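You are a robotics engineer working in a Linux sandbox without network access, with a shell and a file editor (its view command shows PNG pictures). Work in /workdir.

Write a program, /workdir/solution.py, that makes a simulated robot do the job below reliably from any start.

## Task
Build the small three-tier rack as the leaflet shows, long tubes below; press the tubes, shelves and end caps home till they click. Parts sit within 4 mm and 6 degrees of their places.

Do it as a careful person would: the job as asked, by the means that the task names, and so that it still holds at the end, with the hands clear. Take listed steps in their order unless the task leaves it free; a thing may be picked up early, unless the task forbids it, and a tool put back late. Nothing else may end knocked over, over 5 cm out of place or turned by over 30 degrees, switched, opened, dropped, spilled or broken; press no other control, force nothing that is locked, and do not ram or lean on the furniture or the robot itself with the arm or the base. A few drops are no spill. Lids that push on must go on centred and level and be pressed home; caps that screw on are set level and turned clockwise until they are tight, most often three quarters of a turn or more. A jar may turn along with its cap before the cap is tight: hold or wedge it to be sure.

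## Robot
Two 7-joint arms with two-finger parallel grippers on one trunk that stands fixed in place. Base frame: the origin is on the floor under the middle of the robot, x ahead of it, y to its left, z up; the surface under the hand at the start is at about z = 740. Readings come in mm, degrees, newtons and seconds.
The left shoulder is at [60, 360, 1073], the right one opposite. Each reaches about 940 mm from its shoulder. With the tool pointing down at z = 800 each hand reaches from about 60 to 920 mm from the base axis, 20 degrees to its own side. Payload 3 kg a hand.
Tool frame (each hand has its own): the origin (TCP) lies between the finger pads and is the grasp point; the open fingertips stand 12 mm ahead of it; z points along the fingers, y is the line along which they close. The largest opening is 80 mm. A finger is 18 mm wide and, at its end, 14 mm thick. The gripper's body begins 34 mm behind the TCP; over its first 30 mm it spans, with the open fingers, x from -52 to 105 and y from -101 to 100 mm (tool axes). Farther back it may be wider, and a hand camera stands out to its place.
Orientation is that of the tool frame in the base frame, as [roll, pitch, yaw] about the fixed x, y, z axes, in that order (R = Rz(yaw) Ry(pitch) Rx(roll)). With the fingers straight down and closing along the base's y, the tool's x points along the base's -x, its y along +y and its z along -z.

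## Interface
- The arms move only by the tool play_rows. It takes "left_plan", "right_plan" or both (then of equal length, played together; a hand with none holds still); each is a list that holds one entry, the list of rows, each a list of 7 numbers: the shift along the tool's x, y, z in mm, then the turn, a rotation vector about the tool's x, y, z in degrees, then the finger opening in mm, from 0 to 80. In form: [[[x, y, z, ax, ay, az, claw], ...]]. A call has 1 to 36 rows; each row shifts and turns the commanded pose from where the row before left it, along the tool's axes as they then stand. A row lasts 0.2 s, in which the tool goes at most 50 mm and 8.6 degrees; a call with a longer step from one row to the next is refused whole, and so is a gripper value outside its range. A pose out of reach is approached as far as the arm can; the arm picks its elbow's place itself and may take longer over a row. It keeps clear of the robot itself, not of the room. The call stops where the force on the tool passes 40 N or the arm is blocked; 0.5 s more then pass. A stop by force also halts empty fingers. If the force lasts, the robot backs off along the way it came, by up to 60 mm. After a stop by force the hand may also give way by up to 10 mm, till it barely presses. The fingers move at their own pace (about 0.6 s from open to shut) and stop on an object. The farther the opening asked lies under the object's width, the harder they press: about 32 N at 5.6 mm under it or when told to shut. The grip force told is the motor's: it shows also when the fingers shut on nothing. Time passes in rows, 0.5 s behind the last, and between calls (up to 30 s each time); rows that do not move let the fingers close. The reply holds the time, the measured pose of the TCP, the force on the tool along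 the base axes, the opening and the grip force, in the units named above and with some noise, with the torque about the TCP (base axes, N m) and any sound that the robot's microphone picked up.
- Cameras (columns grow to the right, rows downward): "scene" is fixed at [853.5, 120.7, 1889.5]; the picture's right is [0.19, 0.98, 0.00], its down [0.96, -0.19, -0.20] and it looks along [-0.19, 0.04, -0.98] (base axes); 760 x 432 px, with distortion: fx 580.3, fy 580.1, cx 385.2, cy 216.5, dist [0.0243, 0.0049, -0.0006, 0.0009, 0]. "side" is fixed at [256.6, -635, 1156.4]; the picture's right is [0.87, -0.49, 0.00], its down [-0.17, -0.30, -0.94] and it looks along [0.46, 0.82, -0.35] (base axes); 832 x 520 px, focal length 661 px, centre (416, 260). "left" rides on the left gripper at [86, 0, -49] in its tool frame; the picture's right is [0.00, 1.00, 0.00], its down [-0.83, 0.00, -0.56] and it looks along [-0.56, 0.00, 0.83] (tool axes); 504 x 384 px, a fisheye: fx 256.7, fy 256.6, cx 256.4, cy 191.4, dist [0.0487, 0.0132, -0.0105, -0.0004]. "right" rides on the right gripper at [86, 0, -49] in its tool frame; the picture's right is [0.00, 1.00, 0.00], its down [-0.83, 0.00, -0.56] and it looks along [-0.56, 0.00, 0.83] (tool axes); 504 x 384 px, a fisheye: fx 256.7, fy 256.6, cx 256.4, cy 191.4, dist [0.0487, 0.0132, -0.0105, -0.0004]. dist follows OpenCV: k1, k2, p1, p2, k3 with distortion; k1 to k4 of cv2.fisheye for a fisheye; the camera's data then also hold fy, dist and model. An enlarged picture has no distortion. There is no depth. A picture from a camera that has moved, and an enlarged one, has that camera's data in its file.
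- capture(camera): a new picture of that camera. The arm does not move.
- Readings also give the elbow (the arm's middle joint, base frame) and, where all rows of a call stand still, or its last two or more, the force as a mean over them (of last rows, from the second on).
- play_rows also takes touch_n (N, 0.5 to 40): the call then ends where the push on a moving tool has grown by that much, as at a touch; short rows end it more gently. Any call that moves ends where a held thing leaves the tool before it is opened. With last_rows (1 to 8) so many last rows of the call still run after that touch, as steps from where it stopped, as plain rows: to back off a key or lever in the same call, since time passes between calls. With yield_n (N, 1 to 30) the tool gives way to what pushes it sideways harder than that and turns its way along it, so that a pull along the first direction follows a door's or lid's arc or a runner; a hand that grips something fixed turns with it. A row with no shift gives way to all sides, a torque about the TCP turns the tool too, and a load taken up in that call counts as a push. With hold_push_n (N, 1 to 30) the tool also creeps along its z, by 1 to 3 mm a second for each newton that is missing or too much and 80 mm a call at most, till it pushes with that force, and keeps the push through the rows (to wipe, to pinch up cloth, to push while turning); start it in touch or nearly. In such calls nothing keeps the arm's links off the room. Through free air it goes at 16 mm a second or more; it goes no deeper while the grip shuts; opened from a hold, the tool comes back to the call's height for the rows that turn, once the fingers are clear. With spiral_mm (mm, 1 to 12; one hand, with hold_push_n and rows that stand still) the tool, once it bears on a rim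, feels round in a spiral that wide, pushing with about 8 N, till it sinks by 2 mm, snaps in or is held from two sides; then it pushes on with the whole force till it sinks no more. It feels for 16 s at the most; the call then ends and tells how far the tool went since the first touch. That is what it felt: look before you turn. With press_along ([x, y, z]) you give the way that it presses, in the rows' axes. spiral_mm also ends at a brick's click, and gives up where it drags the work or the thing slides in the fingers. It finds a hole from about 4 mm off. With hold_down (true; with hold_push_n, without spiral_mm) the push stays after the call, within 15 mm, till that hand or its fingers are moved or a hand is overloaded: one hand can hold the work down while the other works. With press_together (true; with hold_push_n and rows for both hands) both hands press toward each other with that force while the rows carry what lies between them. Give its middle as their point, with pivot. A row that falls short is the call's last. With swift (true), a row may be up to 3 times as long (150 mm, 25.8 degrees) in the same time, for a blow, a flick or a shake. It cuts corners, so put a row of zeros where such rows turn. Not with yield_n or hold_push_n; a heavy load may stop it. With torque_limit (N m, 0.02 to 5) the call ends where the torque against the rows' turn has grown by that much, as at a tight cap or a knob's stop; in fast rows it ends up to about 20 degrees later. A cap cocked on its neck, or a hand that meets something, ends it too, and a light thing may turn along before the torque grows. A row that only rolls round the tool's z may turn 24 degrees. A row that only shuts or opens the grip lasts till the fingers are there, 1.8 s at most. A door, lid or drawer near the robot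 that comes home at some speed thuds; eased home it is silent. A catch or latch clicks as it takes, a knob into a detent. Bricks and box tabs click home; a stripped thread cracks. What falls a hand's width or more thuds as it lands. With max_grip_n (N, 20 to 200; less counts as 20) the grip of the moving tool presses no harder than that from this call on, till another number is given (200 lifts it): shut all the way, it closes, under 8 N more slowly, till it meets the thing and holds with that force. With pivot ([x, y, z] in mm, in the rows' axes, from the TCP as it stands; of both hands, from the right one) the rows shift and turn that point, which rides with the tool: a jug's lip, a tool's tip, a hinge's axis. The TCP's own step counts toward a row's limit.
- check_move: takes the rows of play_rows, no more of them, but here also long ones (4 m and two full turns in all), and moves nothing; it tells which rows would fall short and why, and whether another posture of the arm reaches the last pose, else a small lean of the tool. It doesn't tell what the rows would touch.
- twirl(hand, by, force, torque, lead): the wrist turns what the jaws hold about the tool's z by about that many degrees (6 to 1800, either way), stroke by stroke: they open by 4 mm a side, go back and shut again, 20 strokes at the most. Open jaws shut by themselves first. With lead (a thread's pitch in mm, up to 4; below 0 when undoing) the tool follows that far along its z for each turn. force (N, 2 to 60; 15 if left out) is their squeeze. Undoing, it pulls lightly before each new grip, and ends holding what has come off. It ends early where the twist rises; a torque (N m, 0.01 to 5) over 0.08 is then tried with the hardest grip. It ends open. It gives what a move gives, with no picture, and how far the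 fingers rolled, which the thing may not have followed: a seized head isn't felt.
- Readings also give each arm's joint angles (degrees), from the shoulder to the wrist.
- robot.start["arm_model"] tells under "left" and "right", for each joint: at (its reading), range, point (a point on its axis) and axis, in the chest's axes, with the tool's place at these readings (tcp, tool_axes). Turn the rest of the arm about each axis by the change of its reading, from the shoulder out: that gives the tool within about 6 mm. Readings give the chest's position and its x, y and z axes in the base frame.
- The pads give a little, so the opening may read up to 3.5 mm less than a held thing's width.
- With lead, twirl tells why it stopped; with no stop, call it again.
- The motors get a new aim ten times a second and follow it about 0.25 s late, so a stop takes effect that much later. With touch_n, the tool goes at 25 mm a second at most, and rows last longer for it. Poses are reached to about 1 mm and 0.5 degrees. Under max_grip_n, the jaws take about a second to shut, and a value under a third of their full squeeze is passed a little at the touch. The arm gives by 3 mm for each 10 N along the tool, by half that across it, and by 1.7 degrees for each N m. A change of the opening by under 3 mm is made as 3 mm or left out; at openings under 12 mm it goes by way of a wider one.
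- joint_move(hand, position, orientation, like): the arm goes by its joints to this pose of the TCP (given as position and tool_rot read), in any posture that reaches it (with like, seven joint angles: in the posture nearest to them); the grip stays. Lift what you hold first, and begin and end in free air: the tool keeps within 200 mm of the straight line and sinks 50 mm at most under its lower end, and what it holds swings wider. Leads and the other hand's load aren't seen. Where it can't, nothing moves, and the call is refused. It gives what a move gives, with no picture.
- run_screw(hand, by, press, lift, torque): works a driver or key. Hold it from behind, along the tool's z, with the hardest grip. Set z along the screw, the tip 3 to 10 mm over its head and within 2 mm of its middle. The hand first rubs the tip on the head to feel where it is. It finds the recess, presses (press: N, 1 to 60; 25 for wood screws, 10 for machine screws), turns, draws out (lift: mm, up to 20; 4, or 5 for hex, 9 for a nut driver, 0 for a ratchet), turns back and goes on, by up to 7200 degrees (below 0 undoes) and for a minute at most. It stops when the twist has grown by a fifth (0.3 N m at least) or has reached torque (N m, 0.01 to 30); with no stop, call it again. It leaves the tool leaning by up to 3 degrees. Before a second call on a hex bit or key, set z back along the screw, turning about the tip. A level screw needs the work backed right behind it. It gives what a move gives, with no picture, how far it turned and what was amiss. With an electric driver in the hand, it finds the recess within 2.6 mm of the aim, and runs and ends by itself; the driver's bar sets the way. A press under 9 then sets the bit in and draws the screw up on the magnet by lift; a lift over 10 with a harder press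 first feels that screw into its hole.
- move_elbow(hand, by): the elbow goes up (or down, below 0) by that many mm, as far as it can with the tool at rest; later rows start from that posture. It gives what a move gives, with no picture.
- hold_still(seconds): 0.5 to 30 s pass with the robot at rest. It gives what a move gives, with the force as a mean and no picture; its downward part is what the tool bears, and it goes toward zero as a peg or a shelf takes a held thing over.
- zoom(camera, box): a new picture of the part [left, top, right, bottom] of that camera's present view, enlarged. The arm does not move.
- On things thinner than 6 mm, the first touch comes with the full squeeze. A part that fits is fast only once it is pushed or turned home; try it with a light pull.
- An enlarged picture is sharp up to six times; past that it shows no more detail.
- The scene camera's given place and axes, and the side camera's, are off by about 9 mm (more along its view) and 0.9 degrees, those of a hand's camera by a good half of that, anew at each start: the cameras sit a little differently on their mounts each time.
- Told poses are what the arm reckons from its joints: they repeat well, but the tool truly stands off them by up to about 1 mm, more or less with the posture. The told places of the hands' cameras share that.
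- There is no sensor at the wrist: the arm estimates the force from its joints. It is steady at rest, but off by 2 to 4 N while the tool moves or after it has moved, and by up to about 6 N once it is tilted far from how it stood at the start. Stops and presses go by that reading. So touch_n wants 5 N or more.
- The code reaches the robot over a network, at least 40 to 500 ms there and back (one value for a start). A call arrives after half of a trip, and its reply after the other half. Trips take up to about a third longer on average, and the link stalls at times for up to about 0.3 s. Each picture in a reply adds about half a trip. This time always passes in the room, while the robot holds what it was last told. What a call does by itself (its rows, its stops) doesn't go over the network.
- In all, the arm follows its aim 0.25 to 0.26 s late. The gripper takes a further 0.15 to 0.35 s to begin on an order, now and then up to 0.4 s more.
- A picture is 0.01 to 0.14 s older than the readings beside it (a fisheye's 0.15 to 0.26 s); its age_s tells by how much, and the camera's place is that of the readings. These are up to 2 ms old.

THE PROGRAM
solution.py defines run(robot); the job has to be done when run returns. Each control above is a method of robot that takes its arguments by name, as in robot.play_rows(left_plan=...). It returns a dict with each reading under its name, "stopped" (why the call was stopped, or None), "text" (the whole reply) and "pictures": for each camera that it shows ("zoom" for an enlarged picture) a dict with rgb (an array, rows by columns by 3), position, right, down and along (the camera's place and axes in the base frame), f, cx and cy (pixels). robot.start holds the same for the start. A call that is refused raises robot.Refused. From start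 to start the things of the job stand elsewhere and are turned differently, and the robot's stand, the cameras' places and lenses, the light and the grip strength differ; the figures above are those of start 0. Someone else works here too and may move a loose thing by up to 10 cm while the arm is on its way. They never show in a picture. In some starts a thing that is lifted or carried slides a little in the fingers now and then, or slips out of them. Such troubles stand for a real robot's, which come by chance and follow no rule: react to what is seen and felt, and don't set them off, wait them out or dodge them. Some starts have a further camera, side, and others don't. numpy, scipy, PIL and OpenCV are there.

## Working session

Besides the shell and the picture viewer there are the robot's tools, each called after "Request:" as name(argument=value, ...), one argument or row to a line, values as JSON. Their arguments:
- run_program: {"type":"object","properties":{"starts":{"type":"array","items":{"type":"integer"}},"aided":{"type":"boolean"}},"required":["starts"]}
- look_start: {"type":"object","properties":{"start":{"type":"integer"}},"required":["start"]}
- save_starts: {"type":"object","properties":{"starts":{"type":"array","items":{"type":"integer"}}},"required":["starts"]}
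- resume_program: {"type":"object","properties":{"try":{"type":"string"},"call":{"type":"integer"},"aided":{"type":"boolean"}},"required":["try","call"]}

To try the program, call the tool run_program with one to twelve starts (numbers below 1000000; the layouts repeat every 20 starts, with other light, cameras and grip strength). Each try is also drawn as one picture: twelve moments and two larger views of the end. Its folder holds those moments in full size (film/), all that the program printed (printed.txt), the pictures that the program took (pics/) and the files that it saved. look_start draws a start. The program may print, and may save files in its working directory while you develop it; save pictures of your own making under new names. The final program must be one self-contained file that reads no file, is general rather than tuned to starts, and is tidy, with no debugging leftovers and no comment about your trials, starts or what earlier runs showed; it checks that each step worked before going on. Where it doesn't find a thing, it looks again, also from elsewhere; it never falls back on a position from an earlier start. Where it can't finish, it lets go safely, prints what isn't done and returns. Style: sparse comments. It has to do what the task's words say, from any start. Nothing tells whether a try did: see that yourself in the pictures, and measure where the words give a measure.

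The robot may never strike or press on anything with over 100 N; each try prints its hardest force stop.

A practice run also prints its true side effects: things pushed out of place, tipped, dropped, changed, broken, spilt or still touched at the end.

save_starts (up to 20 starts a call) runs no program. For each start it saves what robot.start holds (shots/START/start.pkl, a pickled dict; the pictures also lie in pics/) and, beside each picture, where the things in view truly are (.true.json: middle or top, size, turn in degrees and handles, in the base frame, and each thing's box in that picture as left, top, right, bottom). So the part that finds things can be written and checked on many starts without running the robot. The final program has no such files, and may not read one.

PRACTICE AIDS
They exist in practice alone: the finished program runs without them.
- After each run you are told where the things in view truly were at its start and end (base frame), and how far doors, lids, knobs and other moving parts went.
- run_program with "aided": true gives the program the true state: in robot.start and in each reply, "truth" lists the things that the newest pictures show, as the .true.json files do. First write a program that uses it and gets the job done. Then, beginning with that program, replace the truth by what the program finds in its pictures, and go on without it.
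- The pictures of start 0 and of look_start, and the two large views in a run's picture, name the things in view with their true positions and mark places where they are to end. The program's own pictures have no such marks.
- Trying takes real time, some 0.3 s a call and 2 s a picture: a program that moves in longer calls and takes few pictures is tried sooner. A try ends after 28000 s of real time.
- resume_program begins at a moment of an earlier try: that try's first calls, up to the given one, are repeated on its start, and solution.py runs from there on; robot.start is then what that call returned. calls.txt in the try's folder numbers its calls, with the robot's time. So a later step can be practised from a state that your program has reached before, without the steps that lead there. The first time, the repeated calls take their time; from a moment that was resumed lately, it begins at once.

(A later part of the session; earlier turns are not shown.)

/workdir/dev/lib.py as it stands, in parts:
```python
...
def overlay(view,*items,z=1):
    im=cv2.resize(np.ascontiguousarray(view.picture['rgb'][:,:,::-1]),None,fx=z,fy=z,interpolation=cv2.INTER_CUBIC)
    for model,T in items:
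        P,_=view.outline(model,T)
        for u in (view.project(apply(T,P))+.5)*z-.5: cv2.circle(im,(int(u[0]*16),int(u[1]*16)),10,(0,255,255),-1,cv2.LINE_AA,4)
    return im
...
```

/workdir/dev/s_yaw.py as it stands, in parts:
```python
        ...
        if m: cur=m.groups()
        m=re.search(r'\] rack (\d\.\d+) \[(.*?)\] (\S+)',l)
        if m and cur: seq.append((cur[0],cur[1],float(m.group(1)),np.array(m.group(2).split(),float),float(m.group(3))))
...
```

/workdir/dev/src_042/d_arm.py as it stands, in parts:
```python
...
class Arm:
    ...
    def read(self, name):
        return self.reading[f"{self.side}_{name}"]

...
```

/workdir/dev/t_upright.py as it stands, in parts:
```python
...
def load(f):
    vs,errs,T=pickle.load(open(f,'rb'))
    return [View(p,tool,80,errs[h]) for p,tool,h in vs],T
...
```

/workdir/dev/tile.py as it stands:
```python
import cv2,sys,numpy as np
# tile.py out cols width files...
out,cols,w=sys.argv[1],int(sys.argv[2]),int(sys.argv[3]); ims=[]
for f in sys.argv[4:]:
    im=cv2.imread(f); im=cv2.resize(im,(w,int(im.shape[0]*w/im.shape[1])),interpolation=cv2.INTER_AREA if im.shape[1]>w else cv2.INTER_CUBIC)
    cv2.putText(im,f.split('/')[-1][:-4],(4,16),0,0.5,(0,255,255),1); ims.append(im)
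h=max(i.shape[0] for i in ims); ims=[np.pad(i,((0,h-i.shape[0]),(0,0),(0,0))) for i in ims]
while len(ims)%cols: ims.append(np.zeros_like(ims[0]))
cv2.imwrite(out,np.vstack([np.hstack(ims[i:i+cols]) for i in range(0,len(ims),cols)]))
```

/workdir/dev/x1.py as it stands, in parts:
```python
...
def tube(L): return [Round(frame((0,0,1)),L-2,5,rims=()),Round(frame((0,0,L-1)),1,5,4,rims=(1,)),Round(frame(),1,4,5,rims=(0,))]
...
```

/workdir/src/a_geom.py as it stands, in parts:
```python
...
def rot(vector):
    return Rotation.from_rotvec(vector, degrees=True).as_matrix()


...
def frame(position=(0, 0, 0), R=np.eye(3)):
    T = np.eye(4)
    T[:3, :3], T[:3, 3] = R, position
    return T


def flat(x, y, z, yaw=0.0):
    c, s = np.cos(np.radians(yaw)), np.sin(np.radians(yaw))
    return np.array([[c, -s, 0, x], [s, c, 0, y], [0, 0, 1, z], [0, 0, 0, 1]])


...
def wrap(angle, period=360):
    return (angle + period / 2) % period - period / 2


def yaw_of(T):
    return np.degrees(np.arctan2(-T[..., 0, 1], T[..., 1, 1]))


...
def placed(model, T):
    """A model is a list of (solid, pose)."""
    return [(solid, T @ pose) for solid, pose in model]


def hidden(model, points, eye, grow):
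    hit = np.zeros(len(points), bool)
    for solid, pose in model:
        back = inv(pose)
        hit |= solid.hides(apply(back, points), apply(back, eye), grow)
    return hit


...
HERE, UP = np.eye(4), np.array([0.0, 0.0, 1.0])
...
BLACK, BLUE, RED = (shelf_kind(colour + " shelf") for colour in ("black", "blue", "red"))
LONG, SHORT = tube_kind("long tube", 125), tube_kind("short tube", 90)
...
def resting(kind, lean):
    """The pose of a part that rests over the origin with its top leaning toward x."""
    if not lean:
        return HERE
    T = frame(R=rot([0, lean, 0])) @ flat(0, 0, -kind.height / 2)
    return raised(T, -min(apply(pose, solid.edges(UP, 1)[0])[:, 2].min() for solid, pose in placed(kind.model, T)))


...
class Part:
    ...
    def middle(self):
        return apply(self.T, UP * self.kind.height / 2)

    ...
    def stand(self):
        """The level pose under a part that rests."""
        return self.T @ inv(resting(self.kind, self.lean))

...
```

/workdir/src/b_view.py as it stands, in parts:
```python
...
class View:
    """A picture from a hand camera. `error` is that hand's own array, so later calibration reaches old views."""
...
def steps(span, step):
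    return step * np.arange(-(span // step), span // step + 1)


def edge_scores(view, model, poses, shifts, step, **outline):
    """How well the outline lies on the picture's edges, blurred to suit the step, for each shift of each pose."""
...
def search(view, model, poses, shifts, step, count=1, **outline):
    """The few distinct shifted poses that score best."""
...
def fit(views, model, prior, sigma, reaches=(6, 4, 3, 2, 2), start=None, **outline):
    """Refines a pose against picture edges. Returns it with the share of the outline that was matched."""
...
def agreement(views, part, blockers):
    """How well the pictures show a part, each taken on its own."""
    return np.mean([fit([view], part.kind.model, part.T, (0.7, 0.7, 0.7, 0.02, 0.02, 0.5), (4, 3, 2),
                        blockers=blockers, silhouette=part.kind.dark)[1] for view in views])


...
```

```bash
cd /workdir; python3 dev/tile.py /tmp/a.jpg 3 500 runs/044_start156/o023_inspect.jpg runs/044_start156/o174_inspect.jpg runs/044_start159/o110_inspect.jpg $(grep -A3 -B3 -n 'INSPECT long tube' runs/044_start158/log.txt | grep -o 'o[0-9]*_inspect' | head -1 | sed 's#^#runs/044_start158/#;s#$#.jpg#') ; grep -n 'INSPECT' runs/044_start154/log.txt runs/044_start157/log.txt | grep -v ' -$' | grep 'tilt 90' | cut -c1-170 | head -20
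```

```text
runs/044_start154/log.txt:460:[1037|1280] INSPECT short tube 0.19 [695.55 -48.29] 0 87.23 T[ -0.6  34.3 -19. ] tilt 90/0.0 dyaw 52
runs/044_start154/log.txt:464:[1045|1289] INSPECT short tube 0.16 [701.16  -2.51] 0 87.23 T[ -6.2 -11.5 -19. ] tilt 90/0.0 dyaw 52
runs/044_start154/log.txt:468:[1054|1299] INSPECT short tube 0.13 [690.83 -95.56] 0 87.23 T[  4.2  81.6 -19. ] tilt 90/0.0 dyaw 52
runs/044_start154/log.txt:481:[1067|1315] INSPECT short tube 0.31 [694.25 -13.64] 90 45.37 T[ 0.7 -0.4 -0. ] tilt 90/90.0 dyaw -86
runs/044_start154/log.txt:485:[1076|1323] INSPECT short tube 0.14 [743.64 -46.71] 90 85.79 T[-48.6  32.7  -0. ] tilt 90/90.0 dyaw 53
runs/044_start154/log.txt:520:[1142|1413] INSPECT short tube 0.17 [744.77  -5.57] 90 87.19 T[-49.8  -8.4  -0. ] tilt 90/90.0 dyaw 52
runs/044_start154/log.txt:600:[1303|1658] INSPECT short tube 0.12 [743.61  -2.75] 0 87.46 T[-49.6 -12.3 -19. ] tilt 90/0.0 dyaw 52
runs/044_start154/log.txt:604:[1316|1671] INSPECT short tube 0.1 [745.87  55.02] 0 87.46 T[-51.9 -70.  -19. ] tilt 90/0.0 dyaw 52
runs/044_start154/log.txt:608:[1329|1688] INSPECT short tube 0.13 [738.94 -49.35] 0 87.46 T[-44.9  34.3 -19. ] tilt 90/0.0 dyaw 52
runs/044_start154/log.txt:612:[1338|1699] INSPECT short tube 0.13 [737.12 -96.96] 0 87.46 T[-43.1  82.  -19. ] tilt 90/0.0 dyaw 52
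runs/044_start154/log.txt:626:[1352|1720] INSPECT short tube 0.3 [693.79 -14.18] 90 45.42 T[ 0.2 -0.8 -0. ] tilt 90/90.0 dyaw -86
runs/044_start154/log.txt:630:[1361|1731] INSPECT short tube 0.15 [742.81 -55.12] 90 88.83 T[-48.8  40.1  -0. ] tilt 90/90.0 dyaw 50
runs/044_start154/log.txt:656:[1420|1812] INSPECT short tube 0.11 [692.91 -96.55] 0 87.47 T[  1.1  81.5 -19. ] tilt 90/0.0 dyaw 52
runs/044_start154/log.txt:660:[1428|1824] INSPECT short tube 0.15 [704.88   0.7 ] 0 87.47 T[-10.9 -15.7 -19. ] tilt 90/0.0 dyaw 52
runs/044_start154/log.txt:664:[1442|1840] INSPECT short tube 0.15 [701.06  50.38] 0 87.47 T[ -7.1 -65.4 -19. ] tilt 90/0.0 dyaw 52
runs/044_start154/log.txt:670:[1457|1855] INSPECT short tube 0.18 [695.03 -48.86] 0 87.47 T[ -1.   33.9 -19. ] tilt 90/0.0 dyaw 52
runs/044_start154/log.txt:683:[1470|1871] INSPECT short tube 0.17 [744.67  -5.45] 90 86.86 T[-50.7  -9.5  -0. ] tilt 90/90.0 dyaw 52
runs/044_start154/log.txt:743:[1597|2028] INSPECT short tube 0.18 [692.7  -48.33] 0 87.48 T[  1.3  33.3 -19. ] tilt 90/0.0 dyaw 52
runs/044_start154/log.txt:747:[1606|2035] INSPECT short tube 0.16 [705.14   0.89] 0 87.48 T[-11.1 -15.9 -19. ] tilt 90/0.0 dyaw 52
runs/044_start154/log.txt:751:[1615|2043] INSPECT short tube 0.13 [690.98 -96.07] 0 87.48 T[  3.   81.1 -19. ] tilt 90/0.0 dyaw 52
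```

View /tmp/a.jpg

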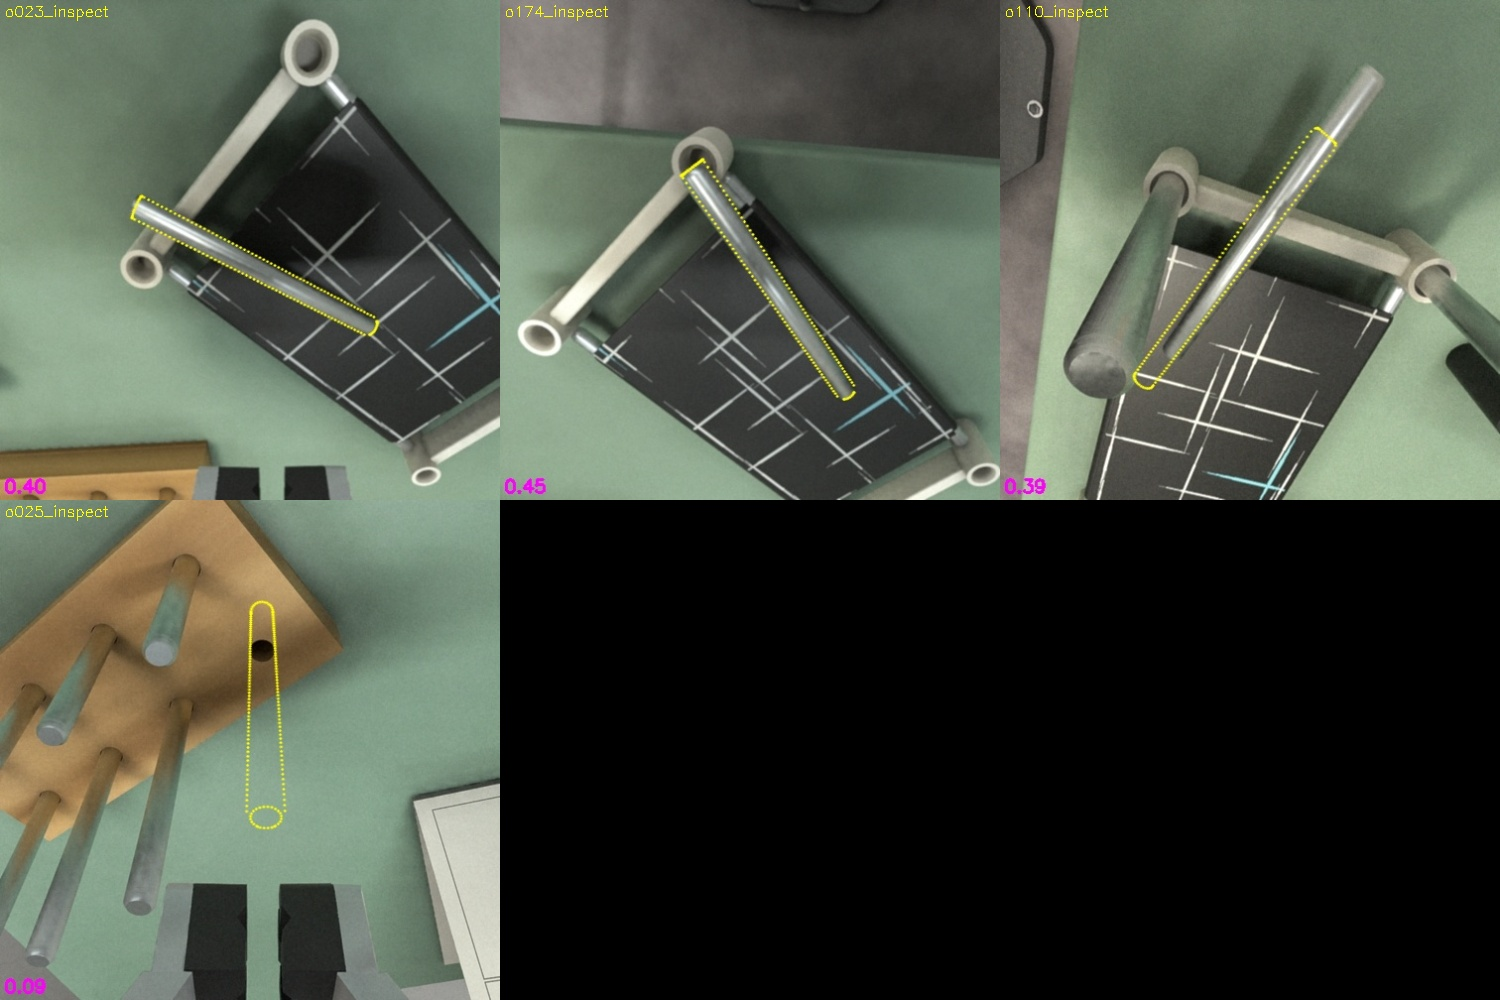

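```bash
cd /workdir; for s in 154 156 157 158 159; do echo == $s; grep -n -E 'DROP|TROUBLE|DONE|PICK|SHIFT|WORLD' runs/044_start$s/log.txt | cut -c1-110 | awk '{print}' | grep -v 'WORLD' | head -42 | sed 's/\[[0-9]*|[0-9]*\] //' | tr '\n' ';' | cut -c1-2400; echo; done
```

```text
== 154
70:PICK side panel left [582.73  -7.16] 4.0 -63.18 0.0  ASIDE;81:PICK side panel right [428.53  29.2 ] 2.31 58.9 0.0  ASIDE;88:PICK side panel right [ 479.74 -141.14] 4.74 -4.5 0.0  ASIDE;97:PICK black shelf left [688.92 270.99] 0.07 -3.58 0.0  ASIDE;105:PICK end cap left [492.62 162.15] 1.21 -90.0 0.0  ASIDE;113:PICK end cap left [361.57 299.48] 9.59 -20.0 8.0  ASIDE;121:PICK long tube right [ 743.04 -101.07] 0.78 47.11 0.0  ;135:DONE long tube 17;136:PICK long tube left [750.3   42.75] 1.01 47.11 0.0  ;151:DONE long tube 16;152:PICK long tube right [745.46 -53.13] 0.35 47.11 0.0  ;165:DONE long tube 15;166:PICK long tube right [747.88  -5.19] 0.9 27.11 8.0  ;170:DROP long tube block [720.51 -71.34 765.99];171:TROUBLE the long tube left the fingers;236:PICK long tube right [721.45 -71.52] 0.0 20.0 0.0  ;249:DONE long tube 14;250:PICK side panel left [382.41   2.14] 2.7 -89.95 0.0  ;255:DROP side panel deck [523.72  -8.95 764.  ];256:TROUBLE the side panel left the fingers;319:PICK side panel left [523.94  -9.38] 2.87 -89.71 0.0  ASIDE;328:PICK side panel left [508.66 325.88] 2.55 0.15 0.0  ;341:DONE side panel 13;342:PICK side panel right [ 498.99 -221.58] 2.73 -28.91 0.0  ;356:DONE side panel 12;357:PICK blue shelf left [651.51 538.69] 4.04 17.83 0.0  ;361:TROUBLE the blue shelf isn't where it was;381:PICK blue shelf left [715.42 538.7 ] 1.18 16.57 0.0  ;399:DONE blue shelf 11;402:PICK short tube left [699.94  -2.77] 0.33 -52.89 0.0  ;416:DONE short tube 10;417:PICK short tube left [697.52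 -50.71] 0.82 -52.89 0.0  ;430:DONE short tube 9;431:PICK short tube right [695.1  -98.65] 0.0 27.11 0.0  ;435:DROP short tube block [726.13  18.9  766.03];436:TROUBLE the short tube left the fingers;556:PICK short tube left [702.36  45.17] 1.32 -22.89 8.0  ;571:DONE short tube 8;572:TROUBLE no short tube that can be placed;716:PICK rack left [509.6   -0.44] 0.12 -0.37 0.0  ASIDE;843:PICK rack right [492.76  -0.11] 0.13 0.77 0.0  ASIDE;971:TROUBLE no short tube that can be placed;

== 156
73:PICK side panel right [513.49 -69.44] 2.81 32.06 0.0  ASIDE;81:PICK side panel left [531.03  70.5 ] 2.9 -29.75 0.0  ASIDE;91:PICK end cap left [471.54  -0.47] 4.75 -40.0 0.0  ASIDE;101:PICK black shelf left [665.36 103.9 ] 0.04 -0.34 0.0  ASIDE;109:PICK long tube right [ 667.73 -134.97] 0.52 50.74 0.0  ;113:DROP long tube deck [479.71  -6.   764.  ];115:TROUBLE the long tube left the fingers;254:PICK long tube left [460.03 -57.54] 8.94 -122.11 15.0  ;400:TROUBLE the long tube won't go onto its seat;584:TROUBLE the rack isn't where it was;675:TROUBLE the long tube won't go onto its seat;679:TROUBLE the long tube had to be put back;828:PICK long tube right [404.68 -25.34] 6.86 38.05 15.0  ;838:TROUBLE the fingers met something over the long tube;984:PICK long tube right [400.81 -28.19] 9.85 -143.38 15.0  ;998:TROUBLE the long tube isn't where it was set down;1141:PICK long tube right [400.62 -28.91] 9.84 -142.87 15.0  ;1153:TROUBLE the long tube isn't where it was set down;

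== 157
66:PICK side panel left [652.53  28.78] 3.32 -21.43 0.0  ASIDE;73:PICK end cap left [529.2  114.02] 2.01 -10.0 0.0  ASIDE;80:PICK end cap left [481.8   49.88] 4.3 -40.0 0.0  ASIDE;89:PICK black shelf left [722.19 156.91] 0.47 -92.95 0.0  ASIDE;98:PICK long tube right [713.99 -85.09] 1.3 61.36 0.0  ;111:DONE long tube 17;112:PICK long tube right [ 723.44 -132.15] 0.75 61.36 0.0  ;125:DONE long tube 16;126:PICK long tube right [ 732.9  -179.21] 0.65 61.36 0.0  ;130:DROP long tube block [ 706.08 -167.58  766.03];131:TROUBLE the long tube left the fingers;275:PICK long tube right [ 742.35 -226.27] 0.21 11.36 0.0  ;294:DONE long tube 15;295:TROUBLE no long tube that can be placed;446:PICK rack left [544.32  56.62] 0.14 -59.84 0.0  ASIDE;606:PICK rack left [542.8   37.23] 0.21 -74.69 0.0  ASIDE;672:PICK long tube right [ 730.87 -229.91] 6.5 109.18 15.0  ;693:DONE long tube 14;694:PICK side panel right [ 476.5 -229.9] 3.18 82.48 0.0  ;709:DONE side panel 13;710:PICK side panel right [ 533.62 -133.25] 3.49 91.25 0.0  ;715:TROUBLE the side panel left the fingers;743:PICK side panel right [ 536.16 -137.59] 3.51 92.36 0.0  ;748:DROP side panel deck [501.89  37.14 764.  ];749:TROUBLE the side panel left the fingers;796:PICK side panel right [501.43  37.67] 5.44 62.58 0.0 SLEEVE ASIDE;805:PICK side panel right [ 507.57 -213.26] 3.13 14.77 0.0  ;820:DONE side panel 12;821:PICK blue shelf left [757.76 499.47] 0.71 -76.13 0.0  ;843:DONE blue shelf 11;846:PICK short tube right [ 676.38 -141.6 ] 1.18 61.36 0.0  ;850:DROP short tube deck [573.51  50.04 899.  ];852:TROUBLE the short tube left the fingers;967:PICK short tube right [ 494.13 -243.08] 0.62 -68.05 0.0  ;989:DONE short tube 10;990:PICK short tube right [666.93 -94.54] 0.34 81.36 0.0  ;1004:DONE short tube 9;1005:PICK short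 tube right [ 685.84 -188.66] 0.7 61.36 0.0  ;1018:DONE short tube 8;1019:PICK short tube right [ 695.29 -235.72] 0.0 11.36 0.0  ;1032:DONE short tube 7;

== 158
68:PICK side panel right [ 591.14 -169.5 ] 2.31 95.8 0.0  ASIDE;75:PICK side panel left [565.1  -76.54] 3.76 5.04 0.0  ASIDE;85:PICK end cap left [535.33 117.98] 4.15 -30.0 0.0  ASIDE;94:PICK black shelf left [688.91 131.36] 0.07 -1.21 0.0  ASIDE;101:PICK side panel left [ 457.44 -129.43] 3.81 -95.49 0.0  ASIDE;108:PICK end cap right [674.64 -40.74] 7.61 0.0 0.0  ASIDE;116:PICK long tube right [779.87 -87.9 ] 1.91 69.88 0.0  ;121:DROP long tube deck [554.71  42.31 764.  ];123:TROUBLE the long tube left the fingers;260:PICK long tube right [535.35 -11.45] 7.62 71.07 15.0  ;279:DONE long tube 17;280:PICK long tube right [ 796.19 -133.04] 1.96 -30.12 0.0  ;294:DONE long tube 16;295:PICK long tube right [ 812.51 -178.18] 1.64 -20.12 8.0  ;314:DONE long tube 15;315:PICK long tube right [ 828.84 -223.32] 0.91 9.88 8.0  ;328:DONE long tube 14;329:PICK side panel left [706.14 217.76] 2.54 -14.77 0.0  ;342:DONE side panel 13;343:PICK side panel right [ 529.9  -267.93] 2.92 76.95 0.0  ;358:DONE side panel 12;359:PICK blue shelf left [791.33 413.72] 0.6 -20.78 0.0  ;374:DONE blue shelf 11;377:PICK short tube right [ 783.7  -239.64] 0.85 -30.12 0.0  ;391:DONE short tube 10;392:PICK short tube right [ 767.37 -194.5 ] 1.29 -30.12 0.0  ;405:DONE short tube 9;406:PICK short tube right [ 751.05 -149.36] 0.46 -30.12 0.0  ;410:DROP short tube deck [548.21  45.48 899.  ];411:TROUBLE the short tube left the fingers;461:PICK short tube right [ 734.73 -104.22] 0.01 29.88 0.0  ;475:DONE short tube 8;476:PICK short tube right [549.53  47.49] 0.33 80.0 0.0  ;490:DONE short tube 7;

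== 159
68:PICK side panel right [ 543.8 -149.2] 2.83 -21.38 0.0  ASIDE;77:PICK side panel left [583.84 -64.13] 3.29 -29.43 0.0  ASIDE;87:PICK end cap left [517.82  37.17] 1.53 -40.0 0.0  ASIDE;95:PICK black shelf left [714.36 186.87] 1.19 -95.57 0.0  ASIDE;103:PICK end cap right [706.3   -1.28] 6.84 80.0 0.0  ASIDE;113:PICK end cap left [530.16 160.02] 2.56 -90.0 0.0  ASIDE;121:PICK long tube right [ 801.09 -233.91] 0.83 39.04 0.0  ;135:DONE long tube 17;136:PICK long tube right [ 810.22 -186.79] 2.32 29.04 8.0  ;150:DONE long tube 16;151:PICK long tube right [ 819.34 -139.66] 1.75 29.04 8.0  ;156:TROUBLE the long tube left the fingers;309:PICK long tube right [828.47 -92.54] 2.39 19.04 15.0  ;322:DONE long tube 15;323:TROUBLE no long tube that can be placed;386:TROUBLE no place for the rack;535:TROUBLE no place for the rack;686:TROUBLE no place for the rack;747:TROUBLE no place for the rack;
```

```bash
cd /workdir; cat > dev/t_lying.py <<'E'
exec(open('/workdir/dev/lib.py').read())
import re
def truth_axis(t):
    y,l=np.radians(t['yaw']-90),np.radians(t['tilt']); return np.array([np.cos(y)*np.sin(l),np.sin(y)*np.sin(l),np.cos(l)])
def pairs(run,s):
    """inspect picture pairs near a truly lying tube"""
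    d=f'/workdir/runs/{run}_start{s}/'; L=open(d+'log.txt').read().splitlines(); out=[]
    for i,l in enumerate(L):
        m=re.search(r'INSPECT (long|short) tube (\S+) \[(.*?)\] (\d+) (\S+) (?:T\[(.*?)\] tilt (\d+)/\S+ dyaw (\S+)|-)',l)
        if m and int(m[4])>45:
            vs=[]
            for k in (2,1):
                p,tool,err,half,Ts=pickle.load(open(d+L[i-k].split()[-1]+'.pkl','rb')); vs.append(View(p,tool,2*abs(half+15),err))
            part=Part(LONG if m[1]=='long' else SHORT,Ts[0])
            tr=None
            if m[6] and 45<int(m[7])<135: tr=dict(centre=part.middle+np.array(m[6].split(),float),tilt=int(m[7]),yaw=float(m[5])+float(m[8]))
            rack=[x for x in L[:i] if '] rack ' in x]
            out.append((f'{s}/{L[i-2].split()[-1][:4]}',vs,part,tr,float(m[2]),rack[-1] if rack else None))
    return out
if __name__=='__main__':
  for s in (154,156,157,158,159):
    for n,vs,part,tr,q,rack in pairs('044',s):
        print(n,part.kind.name,q,part.middle,round(yaw_of(part.T)),tr and (tr['centre'],tr['tilt'],round(tr['yaw'])),rack.split('] rack')[1][:45])
E
python3 dev/t_lying.py
```

```text
154/o034 long tube 0.0 [470.81 625.63 745.  ] 176 None  0.66 [507.12  -1.49 740.05] 89.86 [-1.07 -2.
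154/o094 short tube 0.31 [694.25 -13.64 771.02] 45 (array([694.95, -14.04, 771.02]), 90, -41)  0.69 [509.53  -1.81 875.1 ] 89.49 [ 0.23 -1.
154/o096 short tube 0.14 [743.64 -46.71 771.02] 86 (array([695.04, -14.01, 771.02]), 90, 139)  0.69 [509.53  -1.81 875.1 ] 89.49 [ 0.23 -1.
154/o100 short tube 0.17 [744.77  -5.57 771.03] 87 (array([694.97, -13.97, 771.03]), 90, 139)  0.82 [510.07  -1.58 875.13] 89.58 [0.54 0.23
154/o104 short tube 0.06 [457.59 631.54 745.  ] 170 None  0.82 [510.01  -1.57 875.13] 89.55 [-0.07  0.
154/o111 short tube 0.0 [490.5 624.  745. ] -1 None  0.68 [509.41  -0.76 875.13] 89.52 [ 0.02 -0.
154/o121 short tube 0.3 [693.79 -14.18 771.03] 45 (array([693.99, -14.98, 771.03]), 90, -41)  0.68 [509.41  -0.76 875.13] 89.52 [ 0.02 -0.
154/o123 short tube 0.15 [742.81 -55.12 771.03] 89 (array([694.01, -15.02, 771.03]), 90, 139)  0.68 [509.41  -0.76 875.13] 89.52 [ 0.02 -0.
154/o135 short tube 0.17 [744.67  -5.45 771.03] 87 (array([693.97, -14.95, 771.03]), 90, 139)  0.82 [509.61  -0.44 875.1 ] 89.64 [0.2  0.32
154/o150 short tube 0.28 [694.01 -14.07 771.02] 45 (array([694.01, -14.97, 771.02]), 90, -41)  0.71 [492.87  -0.02 875.19] 90.8 [3.24 0.24 
154/o154 short tube 0.18 [744.21  -5.56 771.03] 87 (array([694.01, -14.96, 771.03]), 90, 139)  0.75 [492.77  -0.1  875.15] 90.77 [-0.11 -0.
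154/o158 short tube 0.01 [493.97 624.22 745.  ] 0 None  0.75 [492.76  -0.11 875.15] 90.77 [-0.   -0.
154/o163 short tube 0.0 [490.74 623.28 745.  ] -1 None  0.76 [491.27   0.5  875.15] 89.74 [ 2.47 -2.
154/o173 short tube 0.31 [693.93 -14.03 771.02] 45 (array([694.03, -15.03, 771.02]), 90, -41)  0.76 [491.27   0.5  875.15] 89.74 [ 2.47 -2.
154/o177 short tube 0.16 [744.27  -5.43 771.02] 87 (array([693.97, -15.03, 771.02]), 90, 139)  0.76 [490.93   0.88 875.17] 89.7 [-0.33  0.3
154/o183 short tube 0.0 [490.7  623.38 745.  ] -1 None  0.71 [491.49   0.34 875.15] 89.78 [ 0.53 -0.
154/o193 short tube 0.58 [694.92 -15.42 771.02] 49 (array([694.02, -15.02, 771.02]), 90, -41)  0.71 [491.49   0.34 875.15] 89.78 [ 0.53 -0.
156/o023 long tube 0.4 [460.03 -57.54 769.  ] 58 (array([458.03, -56.04, 774.  ]), 86, -31)  0.56 [487.95   0.23 740.02] 45.17 [-2.84 -2.
156/o027 long tube 0.33 [469.55 -42.88 769.  ] 57 (array([457.95, -55.98, 774.  ]), 86, -31)  0.61 [488.76   0.89 740.07] 44.88 [0.81 0.66
156/o157 long tube 0.43 [532.78  55.46 769.  ] 137 None  0.62 [458.13 -22.08 740.08] 46.34 [-1.58 -1.
156/o161 long tube 0.36 [404.68 -25.34 769.  ] 38 (array([398.98, -26.04, 776.  ]), 97, 127)  0.61 [458.76 -19.88 740.08] 46.55 [0.63 2.19
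156/o174 long tube 0.45 [400.81 -28.19 769.  ] 37 (array([399.01, -25.99, 776.  ]), 97, -53)  0.63 [458.46 -21.72 740.08] 46.24 [-0.35 -1.
156/o176 long tube 0.39 [532.77  55.87 769.  ] 137 None  0.63 [458.46 -21.72 740.08] 46.24 [-0.35 -1.
156/o186 long tube 0.03 [397.3  -27.83 745.  ] -144 (array([399.  , -27.03, 776.  ]), 97, -233)  0.62 [458.67 -19.66 740.08] 46.51 [0.01 0.01
156/o191 long tube 0.45 [400.62 -28.91 769.  ] 37 (array([399.02, -27.01, 776.  ]), 97, 127)  0.64 [458.48 -21.82 740.06] 46.4 [-0.19 -2.1
156/o193 long tube 0.28 [450.63  34.02 769.  ] 54 (array([399.03, -26.98, 776.  ]), 97, 127)  0.64 [458.48 -21.82 740.06] 46.4 [-0.19 -2.1
156/o197 long tube 0.35 [411.39 -21.54 769.  ] 37 (array([398.99, -27.04, 776.  ]), 97, 127)  0.61 [458.79 -20.18 740.08] 46.58 [0.31 1.64
156/o203 long tube 0.02 [398.19 -28.62 745.  ] 36 (array([399.99, -27.02, 776.  ]), 97, -53)  0.61 [458.55 -20.45 740.08] 46.63 [-0.25 -0.
157/o037 long tube 0.16 [ 719.06 -119.45  771.04] 103 (array([ 732.96, -227.05,  771.04]), 90, 20)  0.66 [542.84  55.97 740.07] -150.03 [-0.82 -
157/o041 long tube 0.04 [875.02 528.75 745.  ] 104 None  0.69 [543.11  55.68 740.03] -150.1 [ 0.28 -0
157/o060 long tube 0.32 [ 730.24 -230.08  771.03] 111 (array([ 732.04, -228.98,  771.03]), 90, 199)  0.63 [544.24  55.84 740.04] -149.87 [-0.76 -
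157/o068 long tube 0.13 [873.38 543.04 745.  ] 102 None  0.65 [544.24  55.82 740.03] -149.59 [-0.   -
157/o075 long tube 0.03 [879.58 531.01 745.  ] 107 None  0.69 [542.69  36.64 740.07] -164.86 [-2.27 -
157/o085 long tube 0.29 [ 730.94 -229.94  771.04] 111 (array([ 732.04, -229.04,  771.04]), 90, 199)  0.69 [542.69  36.64 740.07] -164.86 [-2.27 -
157/o100 long tube 0.07 [877.13 550.43 745.  ] 93 None  0.73 [543.18  35.73 740.04] -165.27 [-2.1  -
157/o110 long tube 0.52 [ 730.87 -229.91  771.03] 109 (array([ 731.97, -229.01,  771.03]), 90, 199)  0.73 [543.18  35.73 740.04] -165.27 [-2.1  -
157/o146 short tube 0.51 [ 494.13 -243.08  745.  ] 112 (array([ 496.03, -239.98,  745.  ]), 90, 22)  0.67 [544.05  35.62 875.06] 14.62 [ 0.43 -1.
157/o150 short tube 0.41 [615.9   61.34 904.  ] 105 None  0.67 [544.05  35.62 875.06] 14.62 [ 0.43 -1.
157/o158 short tube 0.5 [628.41  65.41 904.  ] 105 None  0.73 [544.27  36.15 875.02] 14.58 [0.24 0.5 
158/o027 long tube 0.39 [535.35 -11.45 769.  ] 71 (array([536.05, -12.05, 769.  ]), 90, 160)  0.72 [561.14   0.59 740.07] 90.63 [-1.5  -1.
158/o029 long tube 0.34 [511.12  47.63 769.  ] 96 (array([536.02, -11.97, 769.  ]), 90, 160)  0.72 [561.14   0.59 740.07] 90.63 [-1.5  -1.
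159/o037 long tube 0.31 [590.85 -46.02 769.  ] 92 None  0.69 [542.52   2.27 740.04] -89.32 [0.41 0.7
159/o039 long tube 0.29 [519.6   82.12 769.  ] 74 (array([524.  ,  98.02, 776.  ]), 83, 157)  0.69 [542.52   2.27 740.04] -89.32 [0.41 0.7
159/o051 long tube 0.16 [ 830.88 -206.9   745.  ] 78 None  0.74 [543.2    1.61 740.02] -89.25 [ 0.74 -0
159/o058 long tube 0.02 [ 850.4  -140.68  745.  ] 79 None  0.68 [542.12   1.11 740.04] -90.03 [-1.29 -0
159/o068 long tube 0.53 [589.55 -47.89 769.  ] 90 None  0.68 [542.12   1.11 740.04] -90.03 [-1.29 -0
159/o072 long tube 0.03 [ 843.31 -173.77  745.  ] 77 None  0.71 [542.26   0.85 740.08] -90.07 [ 0.13 -0
159/o082 long tube 0.5 [589.4  -49.53 769.  ] 90 None  0.71 [542.26   0.85 740.08] -90.07 [ 0.13 -0
159/o086 long tube 0.22 [547.32 102.42 769.  ] 8 (array([524.02,  97.02, 776.  ]), 83, -24)  0.72 [541.97   0.78 740.05] -89.9 [-0.29 -0.
159/o096 long tube 0.03 [ 849.02 -130.59  745.  ] 83 None  0.66 [542.19   0.47 740.04] -89.93 [-0.49 -0
159/o106 long tube 0.51 [589.71 -48.5  769.  ] 90 None  0.66 [542.19   0.47 740.04] -89.93 [-0.49 -0
159/o110 long tube 0.39 [518.24  78.34 769.  ] 73 (array([524.04,  97.04, 776.  ]), 83, 156)  0.71 [541.9    0.9  740.02] -89.89 [-0.29  0
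159/o120 long tube 0.02 [ 853.4  -131.87  745.  ] 79 None  0.68 [542.15   1.22 740.07] -89.95 [-0.71  0
159/o122 long tube 0.11 [631.25 540.8  745.  ] 17 None  0.68 [542.15   1.22 740.07] -89.95 [-0.71  0
159/o132 long tube 0.53 [589.34 -48.35 769.  ] 90 None  0.68 [542.15   1.22 740.07] -89.95 [-0.71  0
```

```bash
cd /workdir; cat > /tmp/t2.py <<'E'
__name__='x'
exec(open('/workdir/dev/t_lying.py').read())
def best_pose(views, model, poses, shifts, step, **outline):
    scores = sum(edge_scores(view, model, poses, shifts, step, **outline) for view in views)
    shift, k = np.unravel_index(scores.argmax(), scores.shape)
    return poses[k] @ frame(shifts[shift])
def locate_lying(views, tube, blockers):
    kind=tube.kind; rest=resting(kind,90); model=placed(kind.model,rest); along=(1,0,0)
    T=tube.stand
    poses=[T@frame(R=rot([0,tilt,turn])) for turn in steps(10,1) for tilt in steps(8,2)]
    T=best_pose(views,model,poses,np.array(list(product([0],steps(14,1),range(-2,13,2)))),1.2,blockers=blockers)
    for _ in range(2):
        T=fit(views,model,T,(.5,2,2,.01,2,2),(4,3,2,2),blockers=blockers)[0]
        T=best_pose(views,model,[T],steps(30,.6)[:,None]*along,.6,blockers=blockers,across=along)
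    T,q=fit(views,model,T,(1,1,1,.01,1,1),(3,2,2),blockers=blockers)
    qe=fit(views,model,T,[.01]*6,(2,),blockers=blockers,across=along)[1]
    return Part(kind,T@rest),q,qe
rng=np.random.default_rng(0); ims=[]
for s in (154,156,157,158,159):
    for n,vs,part,tr,q,rack in pairs('044',s):
        if q<.2: continue
        m=re.search(r'\[(.*?)\] (\S+)',rack.split('] rack')[1]); deck=Part(BLACK,flat(*np.array(m[1].split(),float),float(m[2])))
        t=time.time()
        lead=Part(part.kind,part.stand@flat(rng.uniform(-5,5),rng.uniform(-4,4),0,rng.uniform(-3,3))@resting(part.kind,90))
        p,q2,qe=locate_lying(vs,lead,deck.model)
        real=tr and norm(tr['centre']-part.middle)<24
        print(n,'REAL' if real else '    ',q,round(q2,2),round(qe,2),round(agreement(vs,p,deck.model),2),p.middle,p.lean,round(yaw_of(p.T)),real and (tr['centre']-p.middle,tr['tilt'],round(wrap(tr['yaw']-90-yaw_of(p.T),180))),hidden(deck.model,p.middle[None],p.middle+UP,1).any(),round(time.time()-t,1))
        ims.append((n,[overlay(v,(p.kind.model,p.T)) for v in vs]))
pickle.dump(ims,open('/tmp/ims.pkl','wb'))
E
OMP_NUM_THREADS=1 python3 /tmp/t2.py
```

```text
154/o094 REAL 0.31 0.53 0.29 0.57 [696.8  -14.5  768.25] 90 48 (array([-1.85,  0.46,  2.77]), 90, 1) False 2.4
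154/o121 REAL 0.3 0.51 0.41 0.52 [694.85 -16.02 769.99] 87 50 (array([-0.86,  1.04,  1.05]), 90, 0) False 2.4
154/o150 REAL 0.28 0.52 0.47 0.52 [695.39 -15.48 769.39] 88 49 (array([-1.38,  0.5 ,  1.63]), 90, -1) False 2.6
154/o173 REAL 0.31 0.28 0.3 0.27 [699.24 -13.34 768.7 ] 96 51 (array([-5.22, -1.69,  2.32]), 90, -2) False 2.3
154/o193 REAL 0.58 0.25 0.38 0.31 [726.29  16.99 763.91] 98 46 (array([-32.28, -32.01,   7.11]), 90, 3) False 1.9
156/o023 REAL 0.4 0.53 0.32 0.53 [458.15 -56.05 774.52] 94 57 (array([-0.12,  0.01, -0.52]), 86, 2) False 2.3
156/o027 REAL 0.33 0.53 0.26 0.52 [458.96 -56.38 772.55] 96 55 (array([-1.  ,  0.4 ,  1.45]), 86, 4) False 1.5
156/o157      0.43 0.18 0.24 0.18 [511.09  61.46 771.07] 87 137 None False 0.4
156/o161 REAL 0.36 0.41 0.3 0.43 [395.14 -29.69 780.02] 93 36 (array([ 3.84,  3.65, -4.02]), 97, 1) False 1.6
156/o174 REAL 0.45 0.45 0.23 0.48 [394.9  -29.88 776.48] 99 36 (array([ 4.11,  3.89, -0.48]), 97, 1) False 1.6
156/o176      0.39 0.5 0.06 0.43 [544.2   44.18 764.48] 82 136 None True 0.8
156/o191 REAL 0.45 0.48 0.17 0.5 [399.06 -27.65 775.8 ] 99 36 (array([-0.04,  0.64,  0.2 ]), 97, 1) False 2.3
156/o193      0.28 0.4 0.31 0.43 [437.42  43.18 771.38] 80 48 False False 2.6
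156/o197 REAL 0.35 0.46 0.48 0.46 [398.94 -27.51 777.  ] 96 37 (array([ 0.05,  0.47, -1.  ]), 97, 0) False 2.5
157/o060 REAL 0.32 0.51 0.32 0.51 [ 731.19 -229.73  770.32] 91 109 (array([0.85, 0.75, 0.7 ]), 90, 0) False 2.3
157/o085 REAL 0.29 0.4 0.27 0.45 [ 731.93 -229.94  767.34] 93 108 (array([0.11, 0.9 , 3.7 ]), 90, 1) False 2.5
157/o110 REAL 0.52 0.39 0.33 0.46 [ 732.08 -230.42  768.34] 85 110 (array([-0.11,  1.42,  2.69]), 90, -1) False 2.7
157/o146 REAL 0.51 0.38 0.24 0.4 [ 490.38 -244.24  757.23] 100 109 (array([  5.65,   4.26, -12.23]), 90, 3) False 2.6
157/o150      0.41 0.58 0.38 0.61 [627.68  67.99 901.12] 91 104 None False 1.9
157/o158      0.5 0.44 0.3 0.44 [645.    62.59 912.56] 87 106 None False 1.9
158/o027 REAL 0.39 0.48 0.42 0.5 [536.56 -11.48 768.83] 89 70 (array([-0.51, -0.56,  0.17]), 90, 0) False 2.8
158/o029      0.34 0.33 0.78 0.32 [511.2   47.72 766.77] 86 96 False False 2.6
159/o037      0.31 0.41 0.21 0.44 [587.52 -46.18 774.93] 99 86 None False 2.3
159/o039 REAL 0.29 0.37 0.28 0.37 [517.26  73.86 767.34] 81 75 (array([ 6.75, 24.16,  8.66]), 83, -8) False 2.2
159/o068      0.53 0.45 0.42 0.46 [587.85 -48.41 772.58] 97 87 None False 2.6
159/o082      0.5 0.44 0.3 0.44 [586.41 -42.88 775.32] 98 86 None False 2.0
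159/o086      0.22 0.22 0.3 0.2 [544.88 106.92 769.08] 98 1 False True 0.9
159/o106      0.51 0.45 0.3 0.44 [586.75 -49.43 775.13] 97 87 None False 1.4
159/o110 REAL 0.39 0.35 0.29 0.34 [516.82  69.13 767.23] 81 74 (array([ 7.22, 27.91,  8.77]), 83, -8) False 1.6
159/o132      0.53 0.48 0.23 0.46 [587.   -40.63 774.04] 91 89 None False 1.4
```

```bash
cd /workdir; cat > /tmp/t2.py <<'E'
__name__='x'
exec(open('/workdir/dev/t_lying.py').read())
def best_pose(views, model, poses, shifts, step, **outline):
    scores = sum(edge_scores(view, model, poses, shifts, step, **outline) for view in views)
    shift, k = np.unravel_index(scores.argmax(), scores.shape)
    return poses[k] @ frame(shifts[shift])
def locate_lying(views, tube, blockers):
    kind=tube.kind; rest=resting(kind,tube.lean); model=placed(kind.model,rest); along=rest[:3,2]
    T=tube.stand
    T=best_pose(views,model,[T@flat(0,0,0,turn) for turn in steps(10,1)],np.array(list(product(steps(24,12),steps(14,1),[0]))),1,blockers=blockers)
    S=(.5,2,.01,.01,.01,2)
    T=fit(views,model,T,S,(3,2,2),blockers=blockers)[0]
    T=best_pose(views,model,[T],np.array(list(product(steps(24,.6),steps(1,1),[0]))),.6,blockers=blockers,across=along)
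    T,q=fit(views,model,T,S,(3,2,2),blockers=blockers)
    qe=fit(views,model,T,[.01]*6,(2,),blockers=blockers,across=along)[1]
    return Part(kind,T@rest),q,qe
rng=np.random.default_rng(0); ims=[]
for s in (154,156,157,158,159):
    for n,vs,part,tr,q,rack in pairs('044',s):
        if q<.2: continue
        m=re.search(r'\[(.*?)\] (\S+)',rack.split('] rack')[1]); deck=Part(BLACK,flat(*np.array(m[1].split(),float),float(m[2])))
        t=time.time()
        st=part.stand@flat(rng.uniform(-5,5),rng.uniform(-4,4),0,rng.uniform(-3,3))
        R=[locate_lying(vs,Part(part.kind,st@resting(part.kind,lean)),deck.model) for lean in (83,86,90,94,97)]
        A=[agreement(vs,r[0],deck.model) for r in R]
        p,q2,qe=R[np.argmax([a+.3*r[2] for a,r in zip(A,R)])]
        real=tr and norm(tr['centre']-part.middle)<24
        print(n,'REAL' if real else '    ',q,np.array(A),np.array([r[2] for r in R]),p.lean,real and (tr['centre']-p.middle,tr['tilt'],round(wrap(tr['yaw']-90-yaw_of(p.T),180))),round(time.time()-t,1))
        ims.append((n,[overlay(v,(p.kind.model,p.T)) for v in vs]))
pickle.dump(ims,open('/tmp/ims.pkl','wb'))
E
OMP_NUM_THREADS=1 python3 /tmp/t2.py
```

```text
154/o094 REAL 0.31 [0.31 0.23 0.27 0.25 0.4 ] [0.25 0.25 0.32 0.43 0.27] 97 (array([ 0.65,  0.21, -4.45]), 90, 4) 1.3
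154/o121 REAL 0.3 [0.29 0.42 0.64 0.27 0.28] [0.22 0.26 0.55 0.27 0.33] 90 (array([-0.93,  0.43,  0.  ]), 90, 1) 1.6
154/o150 REAL 0.28 [0.22 0.36 0.61 0.29 0.35] [0.27 0.22 0.49 0.34 0.26] 90 (array([-0.83,  0.42,  0.  ]), 90, 0) 1.5
154/o173 REAL 0.31 [0.25 0.23 0.29 0.33 0.4 ] [0.25 0.21 0.35 0.39 0.24] 97 (array([ 0.25, -0.82, -4.45]), 90, 3) 1.6
154/o193 REAL 0.58 [0.26 0.25 0.59 0.26 0.38] [0.27 0.2  0.45 0.33 0.34] 90 (array([-0.88,  0.42, -0.  ]), 90, 0) 1.4
156/o023 REAL 0.4 [0.19 0.29 0.37 0.41 0.42] [0.18 0.34 0.37 0.32 0.3 ] 97 (array([-0.51,  0.1 , -1.59]), 86, 2) 1.7
156/o027 REAL 0.33 [0.27 0.21 0.41 0.51 0.4 ] [0.18 0.11 0.24 0.26 0.3 ] 94 (array([-0.62,  0.59,  1.65]), 86, 3) 1.7
156/o157      0.43 [0.34 0.49 0.12 0.34 0.36] [0.22 0.46 0.12 0.07 0.31] 86 None 1.0
156/o161 REAL 0.36 [0.32 0.32 0.47 0.33 0.38] [0.33 0.35 0.57 0.25 0.33] 90 (array([ -2.37, -13.79,   7.  ]), 97, -9) 1.6
156/o174 REAL 0.45 [0.31 0.33 0.52 0.37 0.29] [0.41 0.43 0.39 0.3  0.36] 90 (array([ -1.  , -12.73,   7.  ]), 97, -9) 1.3
156/o176      0.39 [0.39 0.29 0.1  0.35 0.25] [0.5  0.19 0.1  0.16 0.24] 83 None 1.1
156/o191 REAL 0.45 [0.31 0.32 0.46 0.38 0.41] [0.32 0.24 0.41 0.55 0.39] 90 (array([ -1.25, -13.46,   7.  ]), 97, -9) 1.2
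156/o193      0.28 [0.55 0.46 0.26 0.26 0.26] [0.48 0.51 0.25 0.27 0.31] 83 False 1.3
156/o197 REAL 0.35 [0.36 0.32 0.4  0.46 0.36] [0.53 0.32 0.44 0.42 0.44] 94 (array([-0.2 , -0.3 ,  3.65]), 97, 3) 1.3
157/o060 REAL 0.32 [0.35 0.28 0.62 0.48 0.51] [0.2  0.26 0.6  0.18 0.38] 90 (array([-0.48,  0.37,  0.  ]), 90, -1) 1.3
157/o085 REAL 0.29 [0.42 0.48 0.65 0.47 0.37] [0.27 0.22 0.54 0.26 0.3 ] 90 (array([-0.37,  0.43,  0.  ]), 90, 0) 1.3
157/o110 REAL 0.52 [0.33 0.48 0.62 0.35 0.35] [0.24 0.33 0.57 0.25 0.25] 90 (array([-0.42,  0.41,  0.  ]), 90, 0) 1.6
157/o146 REAL 0.51 [0.35 0.27 0.43 0.37 0.43] [0.27 0.25 0.43 0.26 0.21] 90 (array([1.85, 1.77, 0.  ]), 90, -1) 1.5
157/o150      0.41 [0.46 0.29 0.47 0.24 0.19] [0.29 0.26 0.36 0.4  0.23] 90 None 1.5
157/o158      0.5 [0.34 0.22 0.04 0.09 0.37] [0.17 0.12 0.04 0.12 0.62] 97 None 1.0
158/o027 REAL 0.39 [0.39 0.37 0.46 0.29 0.28] [0.38 0.38 0.28 0.33 0.29] 90 (array([-0.47, -0.28,  0.  ]), 90, 1) 1.1
158/o029      0.34 [0.29 0.23 0.27 0.27 0.34] [0.21 0.35 0.22 0.29 0.4 ] 97 False 0.8
159/o037      0.31 [0.47 0.44 0.31 0.5  0.45] [0.32 0.18 0.54 0.37 0.19] 94 None 0.9
159/o039 REAL 0.29 [0.35 0.37 0.33 0.28 0.36] [0.28 0.29 0.25 0.25 0.3 ] 86 (array([-0.51, -1.18,  2.72]), 83, -8) 1.0
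159/o068      0.53 [0.44 0.51 0.41 0.52 0.45] [0.24 0.4  0.41 0.43 0.26] 94 None 0.9
159/o082      0.5 [0.36 0.5  0.33 0.46 0.45] [0.27 0.02 0.31 0.35 0.28] 94 None 0.9
159/o086      0.22 [0.22 0.29 0.09 0.27 0.23] [0.3  0.21 0.   0.23 0.23] 86 False 0.9
159/o106      0.51 [0.28 0.54 0.51 0.47 0.46] [0.06 0.07 0.21 0.27 0.31] 90 None 1.0
159/o110 REAL 0.39 [0.33 0.37 0.25 0.26 0.35] [0.33 0.27 0.19 0.25 0.37] 97 (array([13.15, 40.52,  0.41]), 83, -4) 1.1
159/o132      0.53 [0.47 0.32 0.49 0.48 0.32] [0.2  0.08 0.16 0.29 0.24] 94 None 1.0
```

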